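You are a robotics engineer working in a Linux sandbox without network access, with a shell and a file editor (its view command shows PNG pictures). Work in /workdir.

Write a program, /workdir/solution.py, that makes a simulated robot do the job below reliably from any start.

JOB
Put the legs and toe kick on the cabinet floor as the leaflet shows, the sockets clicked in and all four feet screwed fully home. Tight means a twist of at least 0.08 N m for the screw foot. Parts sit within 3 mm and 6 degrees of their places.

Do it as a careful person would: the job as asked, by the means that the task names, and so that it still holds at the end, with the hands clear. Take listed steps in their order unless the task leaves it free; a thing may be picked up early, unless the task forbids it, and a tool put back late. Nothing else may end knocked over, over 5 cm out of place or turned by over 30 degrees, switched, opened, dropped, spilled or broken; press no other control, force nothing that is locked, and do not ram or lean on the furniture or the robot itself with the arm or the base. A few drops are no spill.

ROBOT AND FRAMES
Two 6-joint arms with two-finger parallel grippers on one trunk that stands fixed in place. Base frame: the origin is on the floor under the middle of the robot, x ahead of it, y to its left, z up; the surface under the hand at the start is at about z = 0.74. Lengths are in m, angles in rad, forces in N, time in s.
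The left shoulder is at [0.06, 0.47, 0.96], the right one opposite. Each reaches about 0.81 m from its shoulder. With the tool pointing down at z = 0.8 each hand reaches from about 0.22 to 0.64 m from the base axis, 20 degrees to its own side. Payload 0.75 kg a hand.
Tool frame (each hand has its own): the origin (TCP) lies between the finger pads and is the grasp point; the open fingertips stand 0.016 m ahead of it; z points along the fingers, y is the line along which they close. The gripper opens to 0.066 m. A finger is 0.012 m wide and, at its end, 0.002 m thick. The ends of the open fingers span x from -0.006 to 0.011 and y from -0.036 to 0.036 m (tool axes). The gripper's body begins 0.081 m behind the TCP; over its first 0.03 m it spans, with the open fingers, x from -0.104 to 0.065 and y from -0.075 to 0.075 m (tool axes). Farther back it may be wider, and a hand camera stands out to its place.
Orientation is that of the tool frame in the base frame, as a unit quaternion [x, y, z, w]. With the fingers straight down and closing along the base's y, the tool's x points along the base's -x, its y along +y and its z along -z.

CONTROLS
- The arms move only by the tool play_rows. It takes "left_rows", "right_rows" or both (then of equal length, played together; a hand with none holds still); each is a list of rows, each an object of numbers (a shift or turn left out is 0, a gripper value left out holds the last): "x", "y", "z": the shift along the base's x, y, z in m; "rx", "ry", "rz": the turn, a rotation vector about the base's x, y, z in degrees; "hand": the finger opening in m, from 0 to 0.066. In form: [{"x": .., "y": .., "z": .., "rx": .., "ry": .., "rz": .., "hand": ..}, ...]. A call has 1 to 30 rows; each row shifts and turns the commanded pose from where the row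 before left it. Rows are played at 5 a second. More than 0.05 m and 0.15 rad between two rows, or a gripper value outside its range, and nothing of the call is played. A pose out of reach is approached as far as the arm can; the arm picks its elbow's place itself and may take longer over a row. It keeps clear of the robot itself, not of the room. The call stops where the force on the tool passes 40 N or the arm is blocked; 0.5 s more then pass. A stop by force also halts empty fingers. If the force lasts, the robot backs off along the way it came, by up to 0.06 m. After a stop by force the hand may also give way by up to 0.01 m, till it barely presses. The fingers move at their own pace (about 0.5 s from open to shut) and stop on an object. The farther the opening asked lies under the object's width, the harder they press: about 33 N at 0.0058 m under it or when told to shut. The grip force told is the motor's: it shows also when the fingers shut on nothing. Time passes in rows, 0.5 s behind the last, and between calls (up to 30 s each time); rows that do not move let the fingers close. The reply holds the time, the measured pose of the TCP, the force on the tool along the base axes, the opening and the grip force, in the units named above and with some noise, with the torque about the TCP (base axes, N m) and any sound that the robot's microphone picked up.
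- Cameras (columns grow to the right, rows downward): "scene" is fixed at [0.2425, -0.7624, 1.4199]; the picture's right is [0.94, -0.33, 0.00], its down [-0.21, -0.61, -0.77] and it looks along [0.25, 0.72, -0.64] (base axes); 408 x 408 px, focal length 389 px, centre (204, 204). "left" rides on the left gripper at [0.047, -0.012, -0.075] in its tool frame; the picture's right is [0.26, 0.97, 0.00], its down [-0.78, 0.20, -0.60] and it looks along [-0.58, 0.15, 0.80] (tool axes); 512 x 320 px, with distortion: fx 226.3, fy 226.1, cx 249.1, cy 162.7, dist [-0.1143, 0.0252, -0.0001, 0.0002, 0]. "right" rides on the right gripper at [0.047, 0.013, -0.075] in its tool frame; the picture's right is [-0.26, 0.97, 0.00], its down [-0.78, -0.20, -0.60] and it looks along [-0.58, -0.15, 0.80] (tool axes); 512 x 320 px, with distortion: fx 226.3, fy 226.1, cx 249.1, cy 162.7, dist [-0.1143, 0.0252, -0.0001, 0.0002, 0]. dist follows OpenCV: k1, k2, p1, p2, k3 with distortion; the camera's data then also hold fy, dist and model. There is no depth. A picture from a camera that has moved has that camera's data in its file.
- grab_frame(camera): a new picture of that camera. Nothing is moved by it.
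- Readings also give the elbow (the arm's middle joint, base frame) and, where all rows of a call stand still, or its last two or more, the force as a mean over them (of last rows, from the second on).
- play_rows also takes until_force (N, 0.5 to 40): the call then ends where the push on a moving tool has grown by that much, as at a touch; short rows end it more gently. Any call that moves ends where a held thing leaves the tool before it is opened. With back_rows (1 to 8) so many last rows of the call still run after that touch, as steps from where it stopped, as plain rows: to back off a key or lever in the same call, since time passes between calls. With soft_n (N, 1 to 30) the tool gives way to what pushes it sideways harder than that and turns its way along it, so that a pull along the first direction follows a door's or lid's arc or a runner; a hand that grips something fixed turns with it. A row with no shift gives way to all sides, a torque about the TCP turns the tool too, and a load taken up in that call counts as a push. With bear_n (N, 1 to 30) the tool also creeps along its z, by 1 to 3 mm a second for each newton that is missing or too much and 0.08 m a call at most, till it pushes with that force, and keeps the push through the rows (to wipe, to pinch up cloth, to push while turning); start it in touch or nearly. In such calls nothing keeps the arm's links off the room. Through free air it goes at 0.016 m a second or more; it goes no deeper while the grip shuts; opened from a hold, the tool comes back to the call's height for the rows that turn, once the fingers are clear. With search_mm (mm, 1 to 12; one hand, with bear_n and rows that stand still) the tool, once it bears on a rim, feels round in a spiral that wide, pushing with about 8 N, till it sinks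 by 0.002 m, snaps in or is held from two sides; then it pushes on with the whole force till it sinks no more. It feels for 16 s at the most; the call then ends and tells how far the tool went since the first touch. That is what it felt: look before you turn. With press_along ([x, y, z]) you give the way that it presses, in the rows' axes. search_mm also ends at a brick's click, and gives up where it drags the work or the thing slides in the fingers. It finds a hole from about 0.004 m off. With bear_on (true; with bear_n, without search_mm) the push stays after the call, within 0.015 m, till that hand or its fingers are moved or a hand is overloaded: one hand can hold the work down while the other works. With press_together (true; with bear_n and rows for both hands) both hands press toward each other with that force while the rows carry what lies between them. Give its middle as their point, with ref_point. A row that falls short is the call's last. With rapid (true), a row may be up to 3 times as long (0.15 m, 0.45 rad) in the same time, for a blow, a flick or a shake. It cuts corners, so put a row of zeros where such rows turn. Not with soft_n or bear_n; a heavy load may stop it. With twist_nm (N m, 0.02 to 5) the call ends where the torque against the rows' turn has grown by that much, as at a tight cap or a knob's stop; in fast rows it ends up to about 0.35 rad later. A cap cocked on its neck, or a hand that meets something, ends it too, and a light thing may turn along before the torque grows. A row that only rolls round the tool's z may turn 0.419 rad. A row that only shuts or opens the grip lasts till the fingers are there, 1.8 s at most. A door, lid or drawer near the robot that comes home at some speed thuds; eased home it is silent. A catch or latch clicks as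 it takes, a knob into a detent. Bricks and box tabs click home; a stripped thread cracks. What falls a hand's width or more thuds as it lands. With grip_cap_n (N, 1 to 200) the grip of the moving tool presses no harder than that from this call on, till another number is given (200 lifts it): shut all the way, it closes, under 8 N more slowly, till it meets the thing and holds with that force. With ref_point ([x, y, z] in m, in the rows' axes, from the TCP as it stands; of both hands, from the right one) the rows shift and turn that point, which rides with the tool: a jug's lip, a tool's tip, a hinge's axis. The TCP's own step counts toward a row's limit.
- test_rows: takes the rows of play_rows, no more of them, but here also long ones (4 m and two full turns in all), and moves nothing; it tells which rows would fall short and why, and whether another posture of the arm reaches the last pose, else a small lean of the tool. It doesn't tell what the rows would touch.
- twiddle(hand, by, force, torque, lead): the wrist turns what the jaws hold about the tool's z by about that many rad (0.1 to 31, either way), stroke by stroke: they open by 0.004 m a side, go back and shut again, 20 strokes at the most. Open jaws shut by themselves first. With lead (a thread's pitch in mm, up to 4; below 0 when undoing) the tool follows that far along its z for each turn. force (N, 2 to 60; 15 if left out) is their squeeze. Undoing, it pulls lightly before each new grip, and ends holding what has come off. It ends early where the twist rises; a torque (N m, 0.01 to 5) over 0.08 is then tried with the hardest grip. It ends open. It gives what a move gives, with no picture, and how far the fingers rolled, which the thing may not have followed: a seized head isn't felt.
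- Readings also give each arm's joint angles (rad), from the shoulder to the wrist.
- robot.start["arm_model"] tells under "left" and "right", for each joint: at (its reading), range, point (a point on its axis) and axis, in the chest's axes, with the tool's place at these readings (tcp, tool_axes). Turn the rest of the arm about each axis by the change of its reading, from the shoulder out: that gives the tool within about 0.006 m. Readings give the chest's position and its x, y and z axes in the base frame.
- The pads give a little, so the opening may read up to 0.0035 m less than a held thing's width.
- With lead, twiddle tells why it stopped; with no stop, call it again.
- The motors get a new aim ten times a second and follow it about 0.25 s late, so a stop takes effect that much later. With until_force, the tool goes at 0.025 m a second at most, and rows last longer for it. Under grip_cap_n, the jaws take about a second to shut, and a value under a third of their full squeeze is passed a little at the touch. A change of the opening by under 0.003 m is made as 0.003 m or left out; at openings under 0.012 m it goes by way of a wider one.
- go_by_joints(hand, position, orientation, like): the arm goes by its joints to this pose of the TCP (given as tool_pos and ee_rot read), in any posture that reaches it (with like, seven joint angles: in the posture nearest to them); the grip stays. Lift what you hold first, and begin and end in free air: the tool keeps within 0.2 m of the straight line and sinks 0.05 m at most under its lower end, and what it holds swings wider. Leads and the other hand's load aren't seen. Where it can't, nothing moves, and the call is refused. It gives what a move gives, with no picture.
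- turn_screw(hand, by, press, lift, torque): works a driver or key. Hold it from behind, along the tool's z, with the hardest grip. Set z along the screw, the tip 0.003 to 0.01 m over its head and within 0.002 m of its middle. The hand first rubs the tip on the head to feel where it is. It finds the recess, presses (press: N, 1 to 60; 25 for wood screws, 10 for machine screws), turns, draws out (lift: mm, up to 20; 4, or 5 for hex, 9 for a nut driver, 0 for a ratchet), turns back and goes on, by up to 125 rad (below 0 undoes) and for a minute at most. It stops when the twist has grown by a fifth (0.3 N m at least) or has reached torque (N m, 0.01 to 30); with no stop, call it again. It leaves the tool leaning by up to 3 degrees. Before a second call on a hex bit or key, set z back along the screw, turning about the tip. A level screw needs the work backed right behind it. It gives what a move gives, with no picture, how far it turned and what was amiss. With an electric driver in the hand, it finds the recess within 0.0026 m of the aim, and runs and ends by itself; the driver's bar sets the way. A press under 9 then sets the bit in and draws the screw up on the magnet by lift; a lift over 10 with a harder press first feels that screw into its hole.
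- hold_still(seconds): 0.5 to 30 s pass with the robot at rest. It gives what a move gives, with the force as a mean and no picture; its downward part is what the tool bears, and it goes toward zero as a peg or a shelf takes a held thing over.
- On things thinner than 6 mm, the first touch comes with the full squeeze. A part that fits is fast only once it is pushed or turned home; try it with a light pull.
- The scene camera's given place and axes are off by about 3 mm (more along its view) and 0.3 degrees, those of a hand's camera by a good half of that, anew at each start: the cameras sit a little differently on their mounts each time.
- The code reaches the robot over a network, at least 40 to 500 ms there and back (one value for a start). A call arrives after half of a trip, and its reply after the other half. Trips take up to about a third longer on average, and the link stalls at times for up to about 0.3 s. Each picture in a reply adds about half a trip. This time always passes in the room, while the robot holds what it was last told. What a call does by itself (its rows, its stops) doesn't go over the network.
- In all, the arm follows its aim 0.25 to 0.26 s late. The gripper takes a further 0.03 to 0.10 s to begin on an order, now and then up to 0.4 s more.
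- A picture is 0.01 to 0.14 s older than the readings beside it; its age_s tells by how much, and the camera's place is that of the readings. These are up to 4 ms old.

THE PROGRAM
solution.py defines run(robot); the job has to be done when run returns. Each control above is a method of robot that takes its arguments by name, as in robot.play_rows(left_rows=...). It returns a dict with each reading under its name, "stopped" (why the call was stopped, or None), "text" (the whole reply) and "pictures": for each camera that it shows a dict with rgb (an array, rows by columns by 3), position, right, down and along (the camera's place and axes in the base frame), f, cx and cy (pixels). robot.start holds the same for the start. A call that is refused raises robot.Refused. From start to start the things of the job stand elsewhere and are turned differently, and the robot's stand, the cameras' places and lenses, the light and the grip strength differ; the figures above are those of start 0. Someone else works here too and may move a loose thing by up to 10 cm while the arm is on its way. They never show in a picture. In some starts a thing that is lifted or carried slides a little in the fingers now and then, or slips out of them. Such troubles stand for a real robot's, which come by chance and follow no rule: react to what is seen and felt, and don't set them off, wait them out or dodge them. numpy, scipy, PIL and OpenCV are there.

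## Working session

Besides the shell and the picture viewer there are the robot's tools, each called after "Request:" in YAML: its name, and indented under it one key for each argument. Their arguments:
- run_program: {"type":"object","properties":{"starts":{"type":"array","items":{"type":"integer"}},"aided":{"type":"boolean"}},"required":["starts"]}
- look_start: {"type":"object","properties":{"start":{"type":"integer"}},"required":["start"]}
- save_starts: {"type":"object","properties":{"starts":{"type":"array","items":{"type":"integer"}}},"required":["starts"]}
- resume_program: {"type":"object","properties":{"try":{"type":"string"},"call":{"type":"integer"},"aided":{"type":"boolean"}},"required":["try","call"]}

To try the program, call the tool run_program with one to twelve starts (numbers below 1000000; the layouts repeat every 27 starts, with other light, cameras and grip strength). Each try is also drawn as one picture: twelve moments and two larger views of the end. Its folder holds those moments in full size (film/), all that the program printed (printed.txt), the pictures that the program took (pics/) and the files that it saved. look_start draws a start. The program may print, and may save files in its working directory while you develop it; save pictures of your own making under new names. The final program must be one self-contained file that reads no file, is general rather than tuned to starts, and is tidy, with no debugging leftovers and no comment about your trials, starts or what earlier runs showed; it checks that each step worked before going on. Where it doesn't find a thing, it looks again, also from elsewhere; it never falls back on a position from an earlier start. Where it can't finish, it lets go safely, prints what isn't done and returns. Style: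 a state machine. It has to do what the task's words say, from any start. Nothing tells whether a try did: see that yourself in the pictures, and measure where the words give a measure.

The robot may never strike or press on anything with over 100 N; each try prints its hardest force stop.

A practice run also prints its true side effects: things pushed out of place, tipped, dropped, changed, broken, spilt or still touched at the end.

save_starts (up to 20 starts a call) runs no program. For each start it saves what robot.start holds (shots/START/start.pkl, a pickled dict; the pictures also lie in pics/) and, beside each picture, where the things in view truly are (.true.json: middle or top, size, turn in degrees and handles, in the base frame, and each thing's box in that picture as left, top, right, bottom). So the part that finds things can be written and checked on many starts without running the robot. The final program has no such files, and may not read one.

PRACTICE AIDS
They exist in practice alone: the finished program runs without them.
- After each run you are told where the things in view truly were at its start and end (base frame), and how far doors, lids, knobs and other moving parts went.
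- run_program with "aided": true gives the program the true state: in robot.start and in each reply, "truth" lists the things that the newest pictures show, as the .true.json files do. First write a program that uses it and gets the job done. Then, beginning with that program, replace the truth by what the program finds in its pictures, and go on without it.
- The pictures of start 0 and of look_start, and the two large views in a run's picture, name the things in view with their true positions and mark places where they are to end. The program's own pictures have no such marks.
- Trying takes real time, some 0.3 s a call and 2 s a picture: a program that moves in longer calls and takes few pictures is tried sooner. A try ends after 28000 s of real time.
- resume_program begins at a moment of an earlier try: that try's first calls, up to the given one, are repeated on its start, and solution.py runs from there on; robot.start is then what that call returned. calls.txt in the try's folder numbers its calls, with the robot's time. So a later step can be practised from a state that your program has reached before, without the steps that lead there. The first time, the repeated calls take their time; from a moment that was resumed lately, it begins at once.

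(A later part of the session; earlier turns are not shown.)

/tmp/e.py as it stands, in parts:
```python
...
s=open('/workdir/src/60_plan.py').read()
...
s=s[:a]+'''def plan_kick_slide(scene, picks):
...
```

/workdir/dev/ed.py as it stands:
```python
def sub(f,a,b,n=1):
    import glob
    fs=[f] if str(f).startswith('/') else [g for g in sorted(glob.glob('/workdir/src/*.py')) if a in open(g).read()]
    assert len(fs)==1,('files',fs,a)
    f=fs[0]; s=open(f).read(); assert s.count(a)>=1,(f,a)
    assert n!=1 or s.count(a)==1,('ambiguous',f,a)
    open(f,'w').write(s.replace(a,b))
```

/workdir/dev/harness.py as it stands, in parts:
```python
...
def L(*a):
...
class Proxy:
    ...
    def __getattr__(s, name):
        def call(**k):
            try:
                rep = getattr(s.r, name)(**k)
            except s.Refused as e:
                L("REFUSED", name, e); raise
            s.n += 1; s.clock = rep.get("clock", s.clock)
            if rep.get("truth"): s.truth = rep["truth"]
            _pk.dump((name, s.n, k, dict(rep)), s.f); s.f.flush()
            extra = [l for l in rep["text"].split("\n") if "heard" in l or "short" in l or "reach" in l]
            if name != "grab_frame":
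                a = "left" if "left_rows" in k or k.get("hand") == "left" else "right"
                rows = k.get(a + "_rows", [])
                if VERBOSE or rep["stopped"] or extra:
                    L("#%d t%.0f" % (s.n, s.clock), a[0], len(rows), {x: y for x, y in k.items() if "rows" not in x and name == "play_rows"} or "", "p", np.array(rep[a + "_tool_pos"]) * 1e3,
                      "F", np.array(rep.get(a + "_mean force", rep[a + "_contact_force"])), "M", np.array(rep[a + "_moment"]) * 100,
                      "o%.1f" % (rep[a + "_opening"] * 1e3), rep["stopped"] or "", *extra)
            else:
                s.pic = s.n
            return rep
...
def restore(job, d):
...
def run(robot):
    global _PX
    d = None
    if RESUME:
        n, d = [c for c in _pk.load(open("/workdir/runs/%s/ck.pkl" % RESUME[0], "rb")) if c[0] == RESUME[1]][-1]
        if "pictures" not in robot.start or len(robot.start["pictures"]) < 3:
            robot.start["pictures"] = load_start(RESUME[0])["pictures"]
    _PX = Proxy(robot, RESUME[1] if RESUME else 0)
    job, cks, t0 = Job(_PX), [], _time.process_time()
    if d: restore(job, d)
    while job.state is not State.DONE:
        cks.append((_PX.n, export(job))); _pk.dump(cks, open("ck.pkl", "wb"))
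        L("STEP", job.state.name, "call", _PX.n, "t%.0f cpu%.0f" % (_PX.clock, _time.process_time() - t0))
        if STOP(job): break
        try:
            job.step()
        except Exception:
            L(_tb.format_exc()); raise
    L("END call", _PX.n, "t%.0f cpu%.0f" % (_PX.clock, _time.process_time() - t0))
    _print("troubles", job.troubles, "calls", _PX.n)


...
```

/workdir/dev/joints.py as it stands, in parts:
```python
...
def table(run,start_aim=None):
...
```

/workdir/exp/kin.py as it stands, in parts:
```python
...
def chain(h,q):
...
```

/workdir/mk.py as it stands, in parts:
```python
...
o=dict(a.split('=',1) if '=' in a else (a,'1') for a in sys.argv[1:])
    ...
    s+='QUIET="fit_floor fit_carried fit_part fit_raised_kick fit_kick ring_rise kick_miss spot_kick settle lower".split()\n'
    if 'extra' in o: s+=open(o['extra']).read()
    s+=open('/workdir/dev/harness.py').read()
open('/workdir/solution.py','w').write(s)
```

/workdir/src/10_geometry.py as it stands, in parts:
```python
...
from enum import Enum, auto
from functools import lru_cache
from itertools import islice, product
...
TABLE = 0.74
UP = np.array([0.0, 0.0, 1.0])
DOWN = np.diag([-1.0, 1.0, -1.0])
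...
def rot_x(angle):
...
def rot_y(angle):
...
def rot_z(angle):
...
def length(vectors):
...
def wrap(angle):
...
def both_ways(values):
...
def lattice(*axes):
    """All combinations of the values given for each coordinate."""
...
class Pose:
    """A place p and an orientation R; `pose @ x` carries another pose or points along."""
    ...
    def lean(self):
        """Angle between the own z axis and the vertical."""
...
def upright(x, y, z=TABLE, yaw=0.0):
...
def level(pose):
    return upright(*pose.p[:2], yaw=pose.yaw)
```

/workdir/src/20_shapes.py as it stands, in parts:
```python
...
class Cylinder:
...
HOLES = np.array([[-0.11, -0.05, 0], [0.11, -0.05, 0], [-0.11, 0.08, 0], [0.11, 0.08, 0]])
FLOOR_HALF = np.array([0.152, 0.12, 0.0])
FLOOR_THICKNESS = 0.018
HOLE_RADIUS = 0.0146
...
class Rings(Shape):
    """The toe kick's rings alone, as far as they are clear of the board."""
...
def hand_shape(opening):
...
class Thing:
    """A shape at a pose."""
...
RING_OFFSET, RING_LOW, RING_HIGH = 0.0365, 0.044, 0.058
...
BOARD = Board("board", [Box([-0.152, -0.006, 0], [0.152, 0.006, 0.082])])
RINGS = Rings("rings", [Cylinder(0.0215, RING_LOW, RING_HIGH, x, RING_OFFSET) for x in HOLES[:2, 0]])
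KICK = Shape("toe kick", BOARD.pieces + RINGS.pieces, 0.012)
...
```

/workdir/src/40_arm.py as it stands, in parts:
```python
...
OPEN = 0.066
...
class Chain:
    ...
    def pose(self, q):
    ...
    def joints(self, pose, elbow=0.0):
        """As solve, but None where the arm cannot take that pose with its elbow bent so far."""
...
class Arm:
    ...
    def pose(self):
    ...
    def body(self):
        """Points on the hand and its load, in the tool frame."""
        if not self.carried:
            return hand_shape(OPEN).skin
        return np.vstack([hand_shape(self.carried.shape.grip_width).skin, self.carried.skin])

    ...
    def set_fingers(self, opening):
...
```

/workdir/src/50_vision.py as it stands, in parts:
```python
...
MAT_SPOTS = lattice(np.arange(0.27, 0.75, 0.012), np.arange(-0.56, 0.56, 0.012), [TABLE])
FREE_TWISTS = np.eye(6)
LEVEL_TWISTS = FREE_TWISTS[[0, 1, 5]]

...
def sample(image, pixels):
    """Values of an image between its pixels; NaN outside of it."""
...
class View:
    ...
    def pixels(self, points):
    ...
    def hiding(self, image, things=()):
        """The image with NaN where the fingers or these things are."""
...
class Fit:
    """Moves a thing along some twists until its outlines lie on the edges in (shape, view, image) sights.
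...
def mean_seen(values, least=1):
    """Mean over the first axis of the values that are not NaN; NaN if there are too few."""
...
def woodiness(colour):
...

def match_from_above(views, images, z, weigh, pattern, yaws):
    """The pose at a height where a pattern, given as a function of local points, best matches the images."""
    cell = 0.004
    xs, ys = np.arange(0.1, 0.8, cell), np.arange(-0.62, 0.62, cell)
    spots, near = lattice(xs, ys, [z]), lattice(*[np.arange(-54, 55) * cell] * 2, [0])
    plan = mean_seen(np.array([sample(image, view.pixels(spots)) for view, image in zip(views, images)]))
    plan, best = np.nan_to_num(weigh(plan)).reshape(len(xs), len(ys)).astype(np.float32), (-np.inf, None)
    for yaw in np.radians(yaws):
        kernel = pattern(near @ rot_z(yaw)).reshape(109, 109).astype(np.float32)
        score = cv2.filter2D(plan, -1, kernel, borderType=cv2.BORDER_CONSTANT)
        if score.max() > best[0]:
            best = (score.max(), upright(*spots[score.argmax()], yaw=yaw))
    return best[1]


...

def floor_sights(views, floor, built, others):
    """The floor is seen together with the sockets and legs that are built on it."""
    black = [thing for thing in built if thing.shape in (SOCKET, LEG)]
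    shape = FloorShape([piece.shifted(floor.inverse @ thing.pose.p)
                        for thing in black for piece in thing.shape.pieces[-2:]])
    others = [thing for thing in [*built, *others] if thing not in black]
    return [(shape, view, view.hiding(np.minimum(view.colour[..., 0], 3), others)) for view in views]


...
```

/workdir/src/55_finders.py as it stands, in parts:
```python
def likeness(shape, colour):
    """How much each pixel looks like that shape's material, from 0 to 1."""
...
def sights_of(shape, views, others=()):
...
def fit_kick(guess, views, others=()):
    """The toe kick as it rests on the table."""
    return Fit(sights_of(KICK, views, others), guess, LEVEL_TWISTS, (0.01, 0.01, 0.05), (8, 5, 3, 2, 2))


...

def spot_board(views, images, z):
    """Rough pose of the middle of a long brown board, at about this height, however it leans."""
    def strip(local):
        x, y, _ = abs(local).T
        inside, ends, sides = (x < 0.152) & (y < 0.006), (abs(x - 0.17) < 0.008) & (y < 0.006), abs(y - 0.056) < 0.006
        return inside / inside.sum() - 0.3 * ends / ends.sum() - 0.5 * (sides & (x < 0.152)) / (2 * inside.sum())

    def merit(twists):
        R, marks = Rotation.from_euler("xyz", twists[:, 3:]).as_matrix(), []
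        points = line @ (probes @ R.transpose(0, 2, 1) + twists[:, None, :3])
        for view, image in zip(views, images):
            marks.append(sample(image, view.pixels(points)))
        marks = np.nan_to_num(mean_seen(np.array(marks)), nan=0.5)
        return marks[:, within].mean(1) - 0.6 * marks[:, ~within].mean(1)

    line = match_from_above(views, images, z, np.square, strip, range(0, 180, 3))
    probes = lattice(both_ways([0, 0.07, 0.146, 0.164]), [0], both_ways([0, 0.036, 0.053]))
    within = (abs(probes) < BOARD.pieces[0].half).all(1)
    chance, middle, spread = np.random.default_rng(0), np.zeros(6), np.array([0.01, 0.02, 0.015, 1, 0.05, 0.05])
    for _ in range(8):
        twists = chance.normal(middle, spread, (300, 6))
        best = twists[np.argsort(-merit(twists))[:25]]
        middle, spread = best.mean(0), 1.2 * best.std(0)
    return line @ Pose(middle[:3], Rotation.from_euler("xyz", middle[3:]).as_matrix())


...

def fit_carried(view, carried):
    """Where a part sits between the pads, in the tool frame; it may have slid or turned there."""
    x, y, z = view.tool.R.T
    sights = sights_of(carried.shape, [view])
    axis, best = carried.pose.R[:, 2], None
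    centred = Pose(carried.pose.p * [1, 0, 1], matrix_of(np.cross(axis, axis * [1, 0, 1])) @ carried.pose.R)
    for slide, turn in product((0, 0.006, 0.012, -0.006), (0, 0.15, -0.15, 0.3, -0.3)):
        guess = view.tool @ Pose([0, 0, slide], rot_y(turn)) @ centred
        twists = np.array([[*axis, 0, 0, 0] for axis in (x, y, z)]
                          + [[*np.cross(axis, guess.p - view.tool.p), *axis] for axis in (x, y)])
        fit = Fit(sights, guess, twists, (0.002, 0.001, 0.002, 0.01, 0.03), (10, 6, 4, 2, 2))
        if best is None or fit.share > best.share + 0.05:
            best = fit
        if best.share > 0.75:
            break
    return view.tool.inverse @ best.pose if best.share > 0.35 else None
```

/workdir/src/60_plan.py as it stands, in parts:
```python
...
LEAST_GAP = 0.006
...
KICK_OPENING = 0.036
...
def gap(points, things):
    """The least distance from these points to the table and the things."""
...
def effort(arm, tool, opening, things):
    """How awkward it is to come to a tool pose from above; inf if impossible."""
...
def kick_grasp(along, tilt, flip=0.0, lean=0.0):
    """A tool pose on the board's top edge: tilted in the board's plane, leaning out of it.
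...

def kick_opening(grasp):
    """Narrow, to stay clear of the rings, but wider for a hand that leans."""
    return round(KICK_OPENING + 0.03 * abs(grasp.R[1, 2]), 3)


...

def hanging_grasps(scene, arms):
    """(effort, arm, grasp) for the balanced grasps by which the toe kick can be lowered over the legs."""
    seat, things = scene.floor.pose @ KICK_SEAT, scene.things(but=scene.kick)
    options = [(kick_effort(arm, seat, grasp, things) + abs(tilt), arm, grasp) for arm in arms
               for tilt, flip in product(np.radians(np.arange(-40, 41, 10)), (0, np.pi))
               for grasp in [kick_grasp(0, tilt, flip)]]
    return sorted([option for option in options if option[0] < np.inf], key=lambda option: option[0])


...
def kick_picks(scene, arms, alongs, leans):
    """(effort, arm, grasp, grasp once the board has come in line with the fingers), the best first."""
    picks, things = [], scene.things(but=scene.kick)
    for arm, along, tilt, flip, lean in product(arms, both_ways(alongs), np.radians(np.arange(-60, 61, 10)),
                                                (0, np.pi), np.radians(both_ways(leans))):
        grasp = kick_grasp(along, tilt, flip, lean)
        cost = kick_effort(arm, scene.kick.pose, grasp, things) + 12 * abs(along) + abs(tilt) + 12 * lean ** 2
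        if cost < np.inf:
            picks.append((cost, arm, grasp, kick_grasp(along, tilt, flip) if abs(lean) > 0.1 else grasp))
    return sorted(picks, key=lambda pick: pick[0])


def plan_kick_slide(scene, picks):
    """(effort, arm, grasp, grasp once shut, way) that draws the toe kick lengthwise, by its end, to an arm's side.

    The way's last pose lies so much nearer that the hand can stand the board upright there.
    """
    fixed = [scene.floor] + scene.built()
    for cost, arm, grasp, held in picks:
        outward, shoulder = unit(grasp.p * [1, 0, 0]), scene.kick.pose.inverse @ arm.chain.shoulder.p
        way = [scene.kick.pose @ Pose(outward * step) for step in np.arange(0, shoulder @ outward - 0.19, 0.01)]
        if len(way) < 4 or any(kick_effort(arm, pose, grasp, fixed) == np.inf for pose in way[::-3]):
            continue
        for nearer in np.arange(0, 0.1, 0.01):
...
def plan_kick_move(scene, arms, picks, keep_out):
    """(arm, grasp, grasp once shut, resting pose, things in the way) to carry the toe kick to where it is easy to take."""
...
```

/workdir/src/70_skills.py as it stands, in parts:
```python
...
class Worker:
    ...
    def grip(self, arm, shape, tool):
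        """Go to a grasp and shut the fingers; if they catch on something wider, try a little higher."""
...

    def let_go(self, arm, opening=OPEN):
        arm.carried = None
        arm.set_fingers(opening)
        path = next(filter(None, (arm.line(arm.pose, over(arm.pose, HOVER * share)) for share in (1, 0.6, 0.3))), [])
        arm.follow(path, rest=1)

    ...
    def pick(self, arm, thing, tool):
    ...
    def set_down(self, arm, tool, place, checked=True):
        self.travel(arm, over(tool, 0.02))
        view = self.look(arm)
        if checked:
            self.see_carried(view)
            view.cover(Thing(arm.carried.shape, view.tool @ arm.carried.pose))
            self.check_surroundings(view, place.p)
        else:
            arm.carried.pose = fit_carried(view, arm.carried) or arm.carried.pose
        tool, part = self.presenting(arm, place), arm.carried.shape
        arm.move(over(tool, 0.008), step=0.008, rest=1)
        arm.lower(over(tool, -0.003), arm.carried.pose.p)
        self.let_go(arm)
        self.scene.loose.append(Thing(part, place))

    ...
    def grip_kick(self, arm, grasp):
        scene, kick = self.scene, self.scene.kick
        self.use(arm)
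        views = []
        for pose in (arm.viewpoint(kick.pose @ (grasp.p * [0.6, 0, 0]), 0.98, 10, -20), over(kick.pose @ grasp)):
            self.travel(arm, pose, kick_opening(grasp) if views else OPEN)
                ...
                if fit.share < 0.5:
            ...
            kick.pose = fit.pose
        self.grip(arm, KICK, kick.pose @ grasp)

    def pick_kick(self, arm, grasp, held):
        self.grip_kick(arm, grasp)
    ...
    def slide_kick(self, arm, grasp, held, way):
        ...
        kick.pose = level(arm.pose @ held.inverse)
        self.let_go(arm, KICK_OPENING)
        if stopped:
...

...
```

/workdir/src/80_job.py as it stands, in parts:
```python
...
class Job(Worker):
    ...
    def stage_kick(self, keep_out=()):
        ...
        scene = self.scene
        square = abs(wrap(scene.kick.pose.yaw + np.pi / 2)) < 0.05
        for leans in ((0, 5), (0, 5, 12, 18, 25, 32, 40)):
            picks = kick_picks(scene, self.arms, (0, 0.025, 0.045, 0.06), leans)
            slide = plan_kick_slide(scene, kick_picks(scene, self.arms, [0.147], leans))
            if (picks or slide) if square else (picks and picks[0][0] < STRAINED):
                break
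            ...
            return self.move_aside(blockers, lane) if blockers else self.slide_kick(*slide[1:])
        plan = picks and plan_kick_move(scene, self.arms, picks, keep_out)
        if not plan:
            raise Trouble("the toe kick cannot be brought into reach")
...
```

```bash
cd /workdir; cat > /tmp/e7.py <<'EOF'
exec(open('/workdir/dev/ed.py').read())
def between(f,a,b,new):
    f='/workdir/src/'+f; s=open(f).read(); i=s.index(a); j=s.index(b,i) if b else len(s)
    open(f,'w').write(s[:i]+new+s[j:])
between('50_vision.py','def match_from_above(','def floor_sights(','''def from_above(views, images, z):
    """A plan of what these images show at a height over the table, on average."""
    spots = lattice(PLAN_XS, PLAN_YS, [TABLE + z])
    plan = mean_seen(np.array([sample(image, view.pixels(spots)) for view, image in zip(views, images)]))
    return plan.reshape(len(PLAN_XS), -1)


def best_match(layers):
    """The pose on the table where (plan, pattern) layers match best; a pattern weighs points near that pose."""
    steps, best = np.arange(-54, 55) * CELL, (-np.inf, None)
    for yaw in np.radians(np.arange(0, 360, 3)):
        local = lattice(steps, steps, [0]) @ rot_z(yaw)
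        score = sum(cv2.filter2D(np.nan_to_num(plan), -1, pattern(local).reshape(len(steps), -1).astype(np.float32),
                                 borderType=cv2.BORDER_CONSTANT) for plan, pattern in layers)
        if score.max() > best[0]:
            row, column = np.unravel_index(score.argmax(), score.shape)
            best = (score.max(), upright(PLAN_XS[row], PLAN_YS[column], yaw=yaw))
    return best[1]


def spot_floor(views):
    """Rough pose of the floor, by matching its shape to the wood that is seen."""
    def pattern(local):
        beyond, in_hole = (abs(local) - FLOOR_HALF)[:, :2].max(1), length(local[:, None] - HOLES).min(1) < HOLE_RADIUS
        return np.select([in_hole, beyond < -0.02, beyond < 0, beyond < 0.02], [-1, 0.3, 1, -1])

    wood = from_above(views, [view.hiding(woodiness(view.colour)) for view in views], FLOOR_THICKNESS)
    return best_match([(2 * wood - 1, pattern)])


''')
sub(0,"FREE_TWISTS = np.eye(6)\n","CELL = 0.004\nPLAN_XS, PLAN_YS = np.arange(0.1, 0.8, CELL), np.arange(-0.62, 0.62, CELL)\nFREE_TWISTS = np.eye(6)\n")
between('55_finders.py','def spot_board(','def fit_carried(','''def spot_board(views, images, roll):
    """Rough pose of a long brown board that rests on the table, rolled by this angle from upright."""
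    def strip(y, weight, surround, local):
        beyond = (abs(local - [0, y, 0]) - BOARD.pieces[0].half)[:, :2].max(1)
        return np.select([beyond < 0, beyond < 0.016], [weight, surround]) / (beyond < 0).sum()

    rest, layers = Pose(0.006 * abs(np.sin(roll)) * UP, rot_x(roll)), []
    for height, *weights in ((0.02, 1, 0), (0.076, 1, -0.2), (0.1, -0.5, 0)):
        _, y, z = rest @ (height * UP)
        layers.append((from_above(views, images, z) ** 2, partial(strip, y, *weights)))
    return best_match(layers) @ rest


def spot_kick(views, others=()):
    """The pose of the toe kick: standing, leaning on its rings or on its face, or somewhere between."""
    images = [view.hiding(likeness(KICK, view.colour), others) for view in views]
    sights, fits = sights_of(KICK, views, others), []
    for roll in np.radians([0, -41, 90, -65, 20]):
        board, middle = spot_board(views, images, roll), BOARD.pieces[0].middle
        for R in (np.eye(3), rot_x(np.pi), rot_y(np.pi), rot_z(np.pi)):
            guess = board @ Pose(middle - R @ middle, R)
            if guess.lean < 2:
                fits.append(Fit(sights, guess, FREE_TWISTS, np.repeat([0.01, 0.1], 3), (8, 8, 5, 3, 2, 2))
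                            if roll else fit_kick(guess, views, others))
        best = max(fits, key=lambda fit: fit.share * (fit.count > 150))
        if best.share > 0.65:
            break
    return best.pose if best.share > 0.55 and best.count > 150 else None


''')
sub(0,"from functools import lru_cache","from functools import lru_cache, partial")
EOF
python /tmp/e7.py; time python dev/kickeval.py '04[02]_*' | cut -c1-220
```

```text
040_start1 76 28 true [0.621, 0.02, 0.781] -90.0 0 got -90 0 [-0.4 -2.3  0. ] | 0.63/1940 0.75/2266 2.1s
040_start1 445 12 true [0.577, 0.27, 0.758] -88.0 41 got -87 31 [ 0.  -3.3  6.6] | 0.28/409 0.29/422 0.82/944 0.79/899 3.1s
040_start1 476 22 true [0.577, 0.27, 0.758] -88.0 41 got -87 39 [ 1.6 -1.8  1.4] | 0.29/835 0.29/873 0.88/2115 0.79/1901 3.6s
040_start10 76 28 true [0.671, 0.07, 0.781] -90.0 0 got -90 0 [-0.4 -0.1  0. ] | 0.65/1894 0.79/2279 1.9s
040_start11 76 28 true [0.621, -0.08, 0.781] -90.0 0 got -90 0 [-1.  -1.8  0. ] | 0.63/2200 0.76/2596 1.8s
040_start12 76 28 true [0.587, -0.008, 0.781] -90.0 0 got -90 0 [-0.2  1.   0. ] | 0.72/2617 0.88/3113 1.8s
040_start13 76 28 true [0.621, 0.07, 0.781] -90.0 0 got -90 0 [-0.6 -2.1  0. ] | 0.59/2011 0.72/2326 1.9s
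040_start14 76 28 true [0.621, -0.03, 0.781] -90.0 0 got -91 0 [ 0.2 -1.8  0. ] | 0.61/1976 0.76/2386 1.9s
040_start2 76 28 true [0.671, -0.13, 0.781] -90.0 0 got -91 0 [-0.4  1.7  0. ] | 0.63/2078 0.74/2433 1.8s
040_start3 77 28 true [0.621, 0.02, 0.781] -90.0 0 got -90 0 [-0.3 -0.1  0. ] | 0.61/2025 0.70/2245 1.8s
040_start6 76 28 true [0.621, -0.08, 0.781] -90.0 0 got -90 0 [-0.6 -1.6  0. ] | 0.63/2063 0.75/2404 1.7s
040_start7 77 28 true [0.621, -0.13, 0.781] -90.0 0 got -90 0 [-0.7 -1.7  0. ] | 0.65/2350 0.78/2738 1.8s
040_start8 76 28 true [0.662, 0.107, 0.781] 98.0 0 got 98 0 [-0.2  1.7  0. ] | 0.90/2417 0.71/1971 1.7s
040_start8 525 12 true [0.339, 0.028, 0.808] -99.0 10 got -98 68 [-11.7   1.  -12.6] | 0.40/184 0.43/179 0.54/185 0.55/163 0.50/160 0.46/149 0.51/162 0.49/152 0.56/209 0.56/199 0.46/153 0.50/199 6.9s
040_start8 568 12 true [0.339, 0.028, 0.808] -99.0 10 got -98 69 [-12.    1.2 -13.4] | 0.41/188 0.43/191 0.43/153 0.53/147 0.60/189 0.58/181 0.58/187 0.55/175 0.60/227 0.61/219 0.56/183 0.58/229 6.8s
040_start9 76 28 true [0.621, -0.08, 0.781] -90.0 0 got -90 0 [0.1 0.2 0. ] | 0.62/2182 0.73/2477 1.8s
042_start16 76 28 true [0.621, -0.08, 0.781] -90.0 0 got -90 0 [-0.2  0.3  0. ] | 0.62/2138 0.73/2380 1.9s
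042_start18 76 28 true [0.662, 0.181, 0.781] -107.0 0 got -107 0 [-1.2  1.3  0. ] | 0.72/2128 0.87/2554 1.8s
042_start19 76 28 true [0.621, -0.08, 0.781] -90.0 0 got -90 0 [0.  1.6 0. ] | 0.58/1848 0.72/2204 1.8s
042_start20 76 28 true [0.621, -0.08, 0.781] -90.0 0 got -90 0 [-0.7  0.2  0. ] | 0.61/2072 0.73/2360 1.8s
042_start21 76 28 true [0.611, -0.042, 0.781] 93.0 0 got 93 0 [0.4 0.2 0. ] | 0.87/2330 0.78/1990 1.8s
042_start21 365 12 true [0.524, 0.31, 0.758] 90.0 41 got 90 40 [ 1.9 -0.4 -1.8] | 0.59/494 0.57/495 0.84/1187 0.73/1097 2.8s
042_start21 396 22 true [0.524, 0.31, 0.758] 90.0 41 got 90 40 [ 1.7 -0.6 -1.2] | 0.28/207 0.24/215 0.82/2442 0.69/2158 3.4s
042_start22 76 28 true [0.621, -0.08, 0.781] -90.0 0 got -90 0 [-0.8 -1.6  0. ] | 0.63/2080 0.74/2376 1.8s
042_start23 76 28 true [0.621, 0.02, 0.781] -90.0 0 got -90 0 [-0.6  1.5  0. ] | 0.63/2072 0.75/2384 1.9s
042_start25 76 28 true [0.621, -0.03, 0.781] -90.0 0 got -90 0 [ 0.  -1.7  0. ] | 0.60/2010 0.69/2193 1.8s
042_start27 75 28 true [0.617, 0.027, 0.781] 88.0 0 got 87 0 [-0.2 -0.1  0. ] | 0.88/2506 0.73/2024 1.8s
042_start31 76 28 true [0.629, -0.038, 0.781] 92.0 0 got 92 0 [-0.5  1.5  0. ] | 0.86/2291 0.73/1936 1.8s
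042_start32 77 28 true [0.621, 0.02, 0.781] -90.0 0 got -90 0 [ 0.  -0.4  0. ] | 0.64/2102 0.74/2367 1.8s
042_start42 76 28 true [0.671, -0.08, 0.781] -90.0 0 got -90 0 [-0.8 -0.2  0. ] | 0.63/1948 0.74/2248 1.8s
real	1m32.905s
user	1m31.820s
sys	0m1.164s
```

```bash
cd /workdir; cat > /tmp/e8.py <<'EOF'
exec(open('/workdir/dev/ed.py').read())
def between(f,a,b,new):
    f='/workdir/src/'+f; s=open(f).read(); i=s.index(a); j=s.index(b,i) if b else len(s)
    open(f,'w').write(s[:i]+new+s[j:])
sub(0,'''    """The toe kick as it rests on the table."""
    return Fit(sights_of(KICK, views, others), guess, LEVEL_TWISTS, (0.01, 0.01, 0.05), (8, 5, 3, 2, 2))
''','''    """The toe kick as it rests on the table; only a fallen one may be at any lean."""
    twists = LEVEL_TWISTS if stands(guess) else FREE_TWISTS
    return Fit(sights_of(KICK, views, others), guess, twists, twists @ np.repeat([0.01, 0.05], 3), (8, 8, 5, 3, 2, 2))
''')
between('55_finders.py','    images = [view.hiding(likeness(KICK, view.colour), others) for view in views]\n    sights, fits','def fit_carried(','''    images, fits = [view.hiding(likeness(KICK, view.colour), others) for view in views], []
    for roll in np.radians([0, -41, 90, -65, 20]):
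        board, middle = spot_board(views, images, roll), BOARD.pieces[0].middle
        guesses = [board @ Pose(middle - R @ middle, R) for R in (np.eye(3), rot_x(np.pi), rot_y(np.pi), rot_z(np.pi))]
        fits += [fit_kick(guess, views, others) for guess in guesses if guess.lean < 2]
        best = max(fits, key=lambda fit: fit.share * (fit.count > 150))
        if best.share > 0.65:
            break
    return best.pose if best.share > 0.55 and best.count > 150 else None


''')
sub(0,'''    return upright(*pose.p[:2], yaw=pose.yaw)
''','''    return upright(*pose.p[:2], yaw=pose.yaw)


def stands(pose):
    return pose.lean < 0.001
''')
sub(0,'''RINGS = Rings("rings", [Cylinder(0.0215, RING_LOW, RING_HIGH, x, RING_OFFSET) for x in HOLES[:2, 0]])''',
'''RINGS = Rings("ring", [Cylinder(0.0215, RING_LOW, RING_HIGH, x, RING_OFFSET) for x in HOLES[:2, 0]], 0.043)''')
between('60_plan.py','def kick_opening(','def hanging_grasps(','''def ring_grasp(ring, slope, spin, flip):
    """A tool pose across one of the rings, sloping from its axis away from the board."""
    return Pose(RINGS.pieces[ring].middle, rot_z(spin) @ rot_x(-slope) @ rot_z(np.pi / 2 + flip) @ DOWN)


def by_ring(grasp):
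    return grasp.p[1] > RING_OFFSET / 2


def kick_opening(grasp):
    """On the board it is narrow, to stay clear of the rings, but wider for a hand that leans."""
    return OPEN if by_ring(grasp) else round(KICK_OPENING + 0.03 * abs(grasp.R[1, 2]), 3)


def kick_effort(arm, pose, grasp, things):
    tool = pose @ grasp
    body = tool @ np.vstack([piece.skin for piece in hand_shape(KICK_OPENING).pieces[4:]])
    if arm.chain.joints(tool) is None or gap(body, [Thing(KICK, pose)]) < LEAST_GAP:
        return np.inf
    return effort(arm, tool, kick_opening(grasp), things + [Thing(BOARD if by_ring(grasp) else RINGS, pose)])


''')
sub(0,'''            picks.append((cost, arm, grasp, kick_grasp(along, tilt, flip) if abs(lean) > 0.1 else grasp))
    return sorted(picks, key=lambda pick: pick[0])
''','''            picks.append((cost, arm, grasp, kick_grasp(along, tilt, flip) if abs(lean) > 0.1 else grasp))
    return sorted(picks, key=lambda pick: pick[0])


def ring_picks(scene, arms):
    """The same for taking a toe kick that lies on its face by one of its rings."""
    picks, things = [], scene.things(but=scene.kick)
    for arm, ring, slope, spin, flip in product(arms, (0, 1), np.radians([30, 45, 60]), np.radians(both_ways([0, 15, 30])),
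                                                (0, np.pi)):
        grasp = ring_grasp(ring, slope, spin, flip)
        cost = kick_effort(arm, scene.kick.pose, grasp, things) + abs(spin) + slope
        if cost < np.inf:
            picks.append((cost, arm, grasp, grasp))
    return sorted(picks, key=lambda pick: pick[0])
''')
sub(0,'''        square = abs(wrap(scene.kick.pose.yaw + np.pi / 2)) < 0.05
''','''        standing = stands(scene.kick.pose)
        square = standing and abs(wrap(scene.kick.pose.yaw + np.pi / 2)) < 0.05
''')
sub(0,'''            slide = plan_kick_slide(scene, kick_picks(scene, self.arms, [0.147], leans))
''','''            slide = standing and plan_kick_slide(scene, kick_picks(scene, self.arms, [0.147], leans))
''')
sub(0,'''        plan = picks and plan_kick_move(scene, self.arms, picks, keep_out)
''','''        if not picks and not standing:
            picks = ring_picks(scene, self.arms)
        plan = picks and plan_kick_move(scene, self.arms, picks, keep_out)
''')
sub(0,'''    def let_go(self, arm, opening=OPEN):
        arm.carried = None
        arm.set_fingers(opening)
''','''    def let_go(self, arm):
        arm.carried = None
        arm.set_fingers(KICK_OPENING if arm.opening < 0.02 else OPEN)
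''')
sub(0,"self.let_go(arm, KICK_OPENING)","self.let_go(arm)",3)
sub(0,'''        self.grip(arm, KICK, kick.pose @ grasp)

''','''        self.grip(arm, RINGS if by_ring(grasp) else KICK, kick.pose @ grasp)

''')
sub(0,"hand_shape(self.carried.shape.grip_width).skin","hand_shape(round(self.opening, 3)).skin")
sub('/workdir/dev/harness.py','''        def call(**k):
            try:
                rep = getattr(s.r, name)(**k)
''','''        def call(**k):
            drop = False
            if DROP and name == "play_rows":
                arm = s.job.arms["right_rows" in k]; rows = k[arm.name + "_rows"]
                if not hasattr(s, "left"):
                    s.left = int(np.random.default_rng(int(s.start["pictures"]["scene"]["rgb"].sum()) + s.n // 1000).integers(*DROP))
                if arm.carried and arm.carried.shape is KICK and s.left >= 0:
                    if s.left < len(rows):
                        rows = rows[:s.left + 2] + [{}] * 3; rows[s.left] = dict(rows[s.left], hand=0.03); rows[-2] = dict(hand=0.0)
                        k = {arm.name + "_rows": rows}; drop = True; L("PRINT forced drop")
                        s.left = -1
                    else: s.left -= len(rows)
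            try:
                rep = getattr(s.r, name)(**k)
                if drop: rep = dict(rep, stopped="dropped", **{arm.name + "_opening": 0.0})
''')
sub('/workdir/dev/harness.py',"    if d: restore(job, d)\n","    _PX.job = job\n    if d: restore(job, d)\n")
sub('/workdir/mk.py',"    if 'extra' in o","    s+='DROP=%s\\n'%o.get('drop','None')\n    if 'extra' in o")
EOF
python /tmp/e8.py; grep -n "level(" src/*.py; python mk.py v resume=042_start21:334 "stop=job.troubles>2 or job.scene.kick_down"; grep STEP runs/042_start21/log.txt | sed -n 14,22p
```

```text
src/10_geometry.py:117:def level(pose):
src/70_skills.py:162:        scene.floor.pose = level(fit.pose)
src/70_skills.py:362:            view, expected, fits = self.look(arm), level(arm.pose @ grasp.inverse), []
src/70_skills.py:366:            scene.floor.pose = level(max(fits, key=lambda fit: fit.count).pose)
src/70_skills.py:404:        kick.pose = level(arm.pose @ held.inverse)
STEP RECOVER call 334 t743 cpu15
STEP KICK call 396 t946 cpu19
STEP RECOVER call 396 t946 cpu19
STEP KICK call 458 t1152 cpu24
STEP RECOVER call 458 t1152 cpu24
STEP KICK call 520 t1357 cpu28
STEP RECOVER call 520 t1357 cpu28
STEP KICK call 582 t1562 cpu33
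STEP RECOVER call 582 t1562 cpu33
```

```bash
cd /workdir && ls && wc -l src/* && cat mk.py && cat dev/s.sh
```

```text
dev
exp
lay.py
mk.py
off.py
pics
plansim.py
runs
sheet.py
shots
solution.py
src
src_bak1
src_bak2
src_bak3
start0
tools.py
v
   124 src/10_geometry.py
   230 src/20_shapes.py
   286 src/40_arm.py
   239 src/50_vision.py
   151 src/55_finders.py
   400 src/60_plan.py
   501 src/70_skills.py
   224 src/80_job.py
  2155 total
"""mk.py [clean] [resume=RUN:CALL] [stop=expr] [v] [extra=file]"""
import sys,glob
o=dict(a.split('=',1) if '=' in a else (a,'1') for a in sys.argv[1:])
s='\n\n'.join(open(f).read().strip('\n')+'\n' for f in sorted(glob.glob('/workdir/src/*.py')))
if 'clean' not in o:
    r=o.get('resume'); r=r and (r.split(':')[0],int(r.split(':')[1]))
    s+='\nRESUME=%r\nVERBOSE=%r\nSTOP=lambda job:%s\n'%(r,'v' in o,o.get('stop','False'))
    s+='TRACED="pick set_down insert push_home check_seated screw stroke lead_floor slide_kick pick_kick stand_kick hang_kick seat_kick watch_kick check_kick is_home take_stock read_scene approach".split()\n'
    s+='QUIET="fit_floor fit_carried fit_part fit_raised_kick fit_kick ring_rise kick_miss spot_kick settle lower".split()\n'
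    s+='DROP=%s\n'%o.get('drop','None')
    if 'extra' in o: s+=open(o['extra']).read()
    s+=open('/workdir/dev/harness.py').read()
open('/workdir/solution.py','w').write(s)
#!/bin/bash
# short log
grep "STEP\|PRINT\|^> \|stopped\|END\|REFUSED\|Error" $(ls -d /workdir/runs/$1* | head -1)/log.txt | cut -c1-${2:-150}
```

Request:
resume_program:
  try: "042_start21"
  call: 334
  aided: true

```text
start 21: the program ran to its end; ended at 1048 s after 121 calls; force stops 1, the hardest at 40 N; side effects: none; picture: runs/043_start21/film.png
truly, at the start (base frame, m): cabinet floor middle [0.344, -0.004, 0.749], turned -87.0 degrees; cabinet leg middle [0.447, 0.191, 0.782], turned -106.0 degrees; cabinet leg middle [0.503, 0.282, 0.782], turned -101.0 degrees; cabinet leg middle [0.312, -0.362, 0.782], turned -136.0 degrees; cabinet leg middle [0.365, -0.218, 0.782], turned -129.0 degrees; toe kick middle [0.611, -0.042, 0.781], turned 93.0 degrees; leg socket middle [0.297, 0.418, 0.76], turned 98.0 degrees; leg socket middle [0.289, 0.217, 0.76], turned 23.0 degrees; leg socket middle [0.4, 0.394, 0.76], turned 96.0 degrees; leg socket middle [0.533, 0.188, 0.76], turned 108.0 degrees; screw foot middle [0.455, -0.214, 0.757], turned 82.0 degrees; screw foot middle [0.411, -0.302, 0.757], turned -63.0 degrees; screw foot middle [0.645, -0.254, 0.757], turned 107.0 degrees; screw foot middle [0.432, -0.412, 0.757], turned -94.0 degrees
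truly, at the end (base frame, m): cabinet floor middle [0.341, -0.004, 0.749], turned -87.0 degrees; cabinet leg middle [0.414, 0.11, 0.806], turned 169.0 degrees; cabinet leg middle [0.285, 0.103, 0.806], turned -139.0 degrees; cabinet leg middle [0.426, -0.11, 0.806], turned -41.0 degrees; cabinet leg middle [0.297, -0.117, 0.806], turned -97.0 degrees; toe kick middle [0.281, -0.008, 0.799], turned -87.0 degrees; leg socket middle [0.426, -0.11, 0.768], turned 90.0 degrees; leg socket middle [0.285, 0.103, 0.768], turned 14.0 degrees; leg socket middle [0.297, -0.117, 0.768], turned 44.0 degrees; leg socket middle [0.414, 0.11, 0.768], turned 19.0 degrees; screw foot middle [0.455, -0.214, 0.757], turned 82.0 degrees; screw foot middle [0.411, -0.302, 0.757], turned -63.0 degrees; screw foot middle [0.645, -0.254, 0.757], turned 107.0 degrees; screw foot middle [0.432, -0.412, 0.757], turned -94.0 degrees
troubles 0 calls 455
```

```bash
cd /workdir && cat runs/043_start21/printed.txt | tail -20; dev/s.sh 043_start21 170 | tail -60
```

```text
troubles 0 calls 455
STEP RECOVER call 334 t0 cpu0
> take_stock #336
STEP KICK call 365 t836 cpu4
> pick_kick L <[ 0.  0. 70.] y-0.0 l0.0> <[ 0.  0. 70.] y-0.0 l0.0> #365
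    #373 t863 l 9  p [527.9 295.5 832.3] F [ 3.4 -2.   0.3] M [-8. 10. -2.] o35.7 stopped in row 4 (left hand): the force on the tool passed its limit at 40 N (the readin
> hang_kick L #379
STEP KICK call 448 t1023 cpu7
> check_kick #448
STEP FEET call 455 t1047 cpu7
END call 455 t1047 cpu7
```

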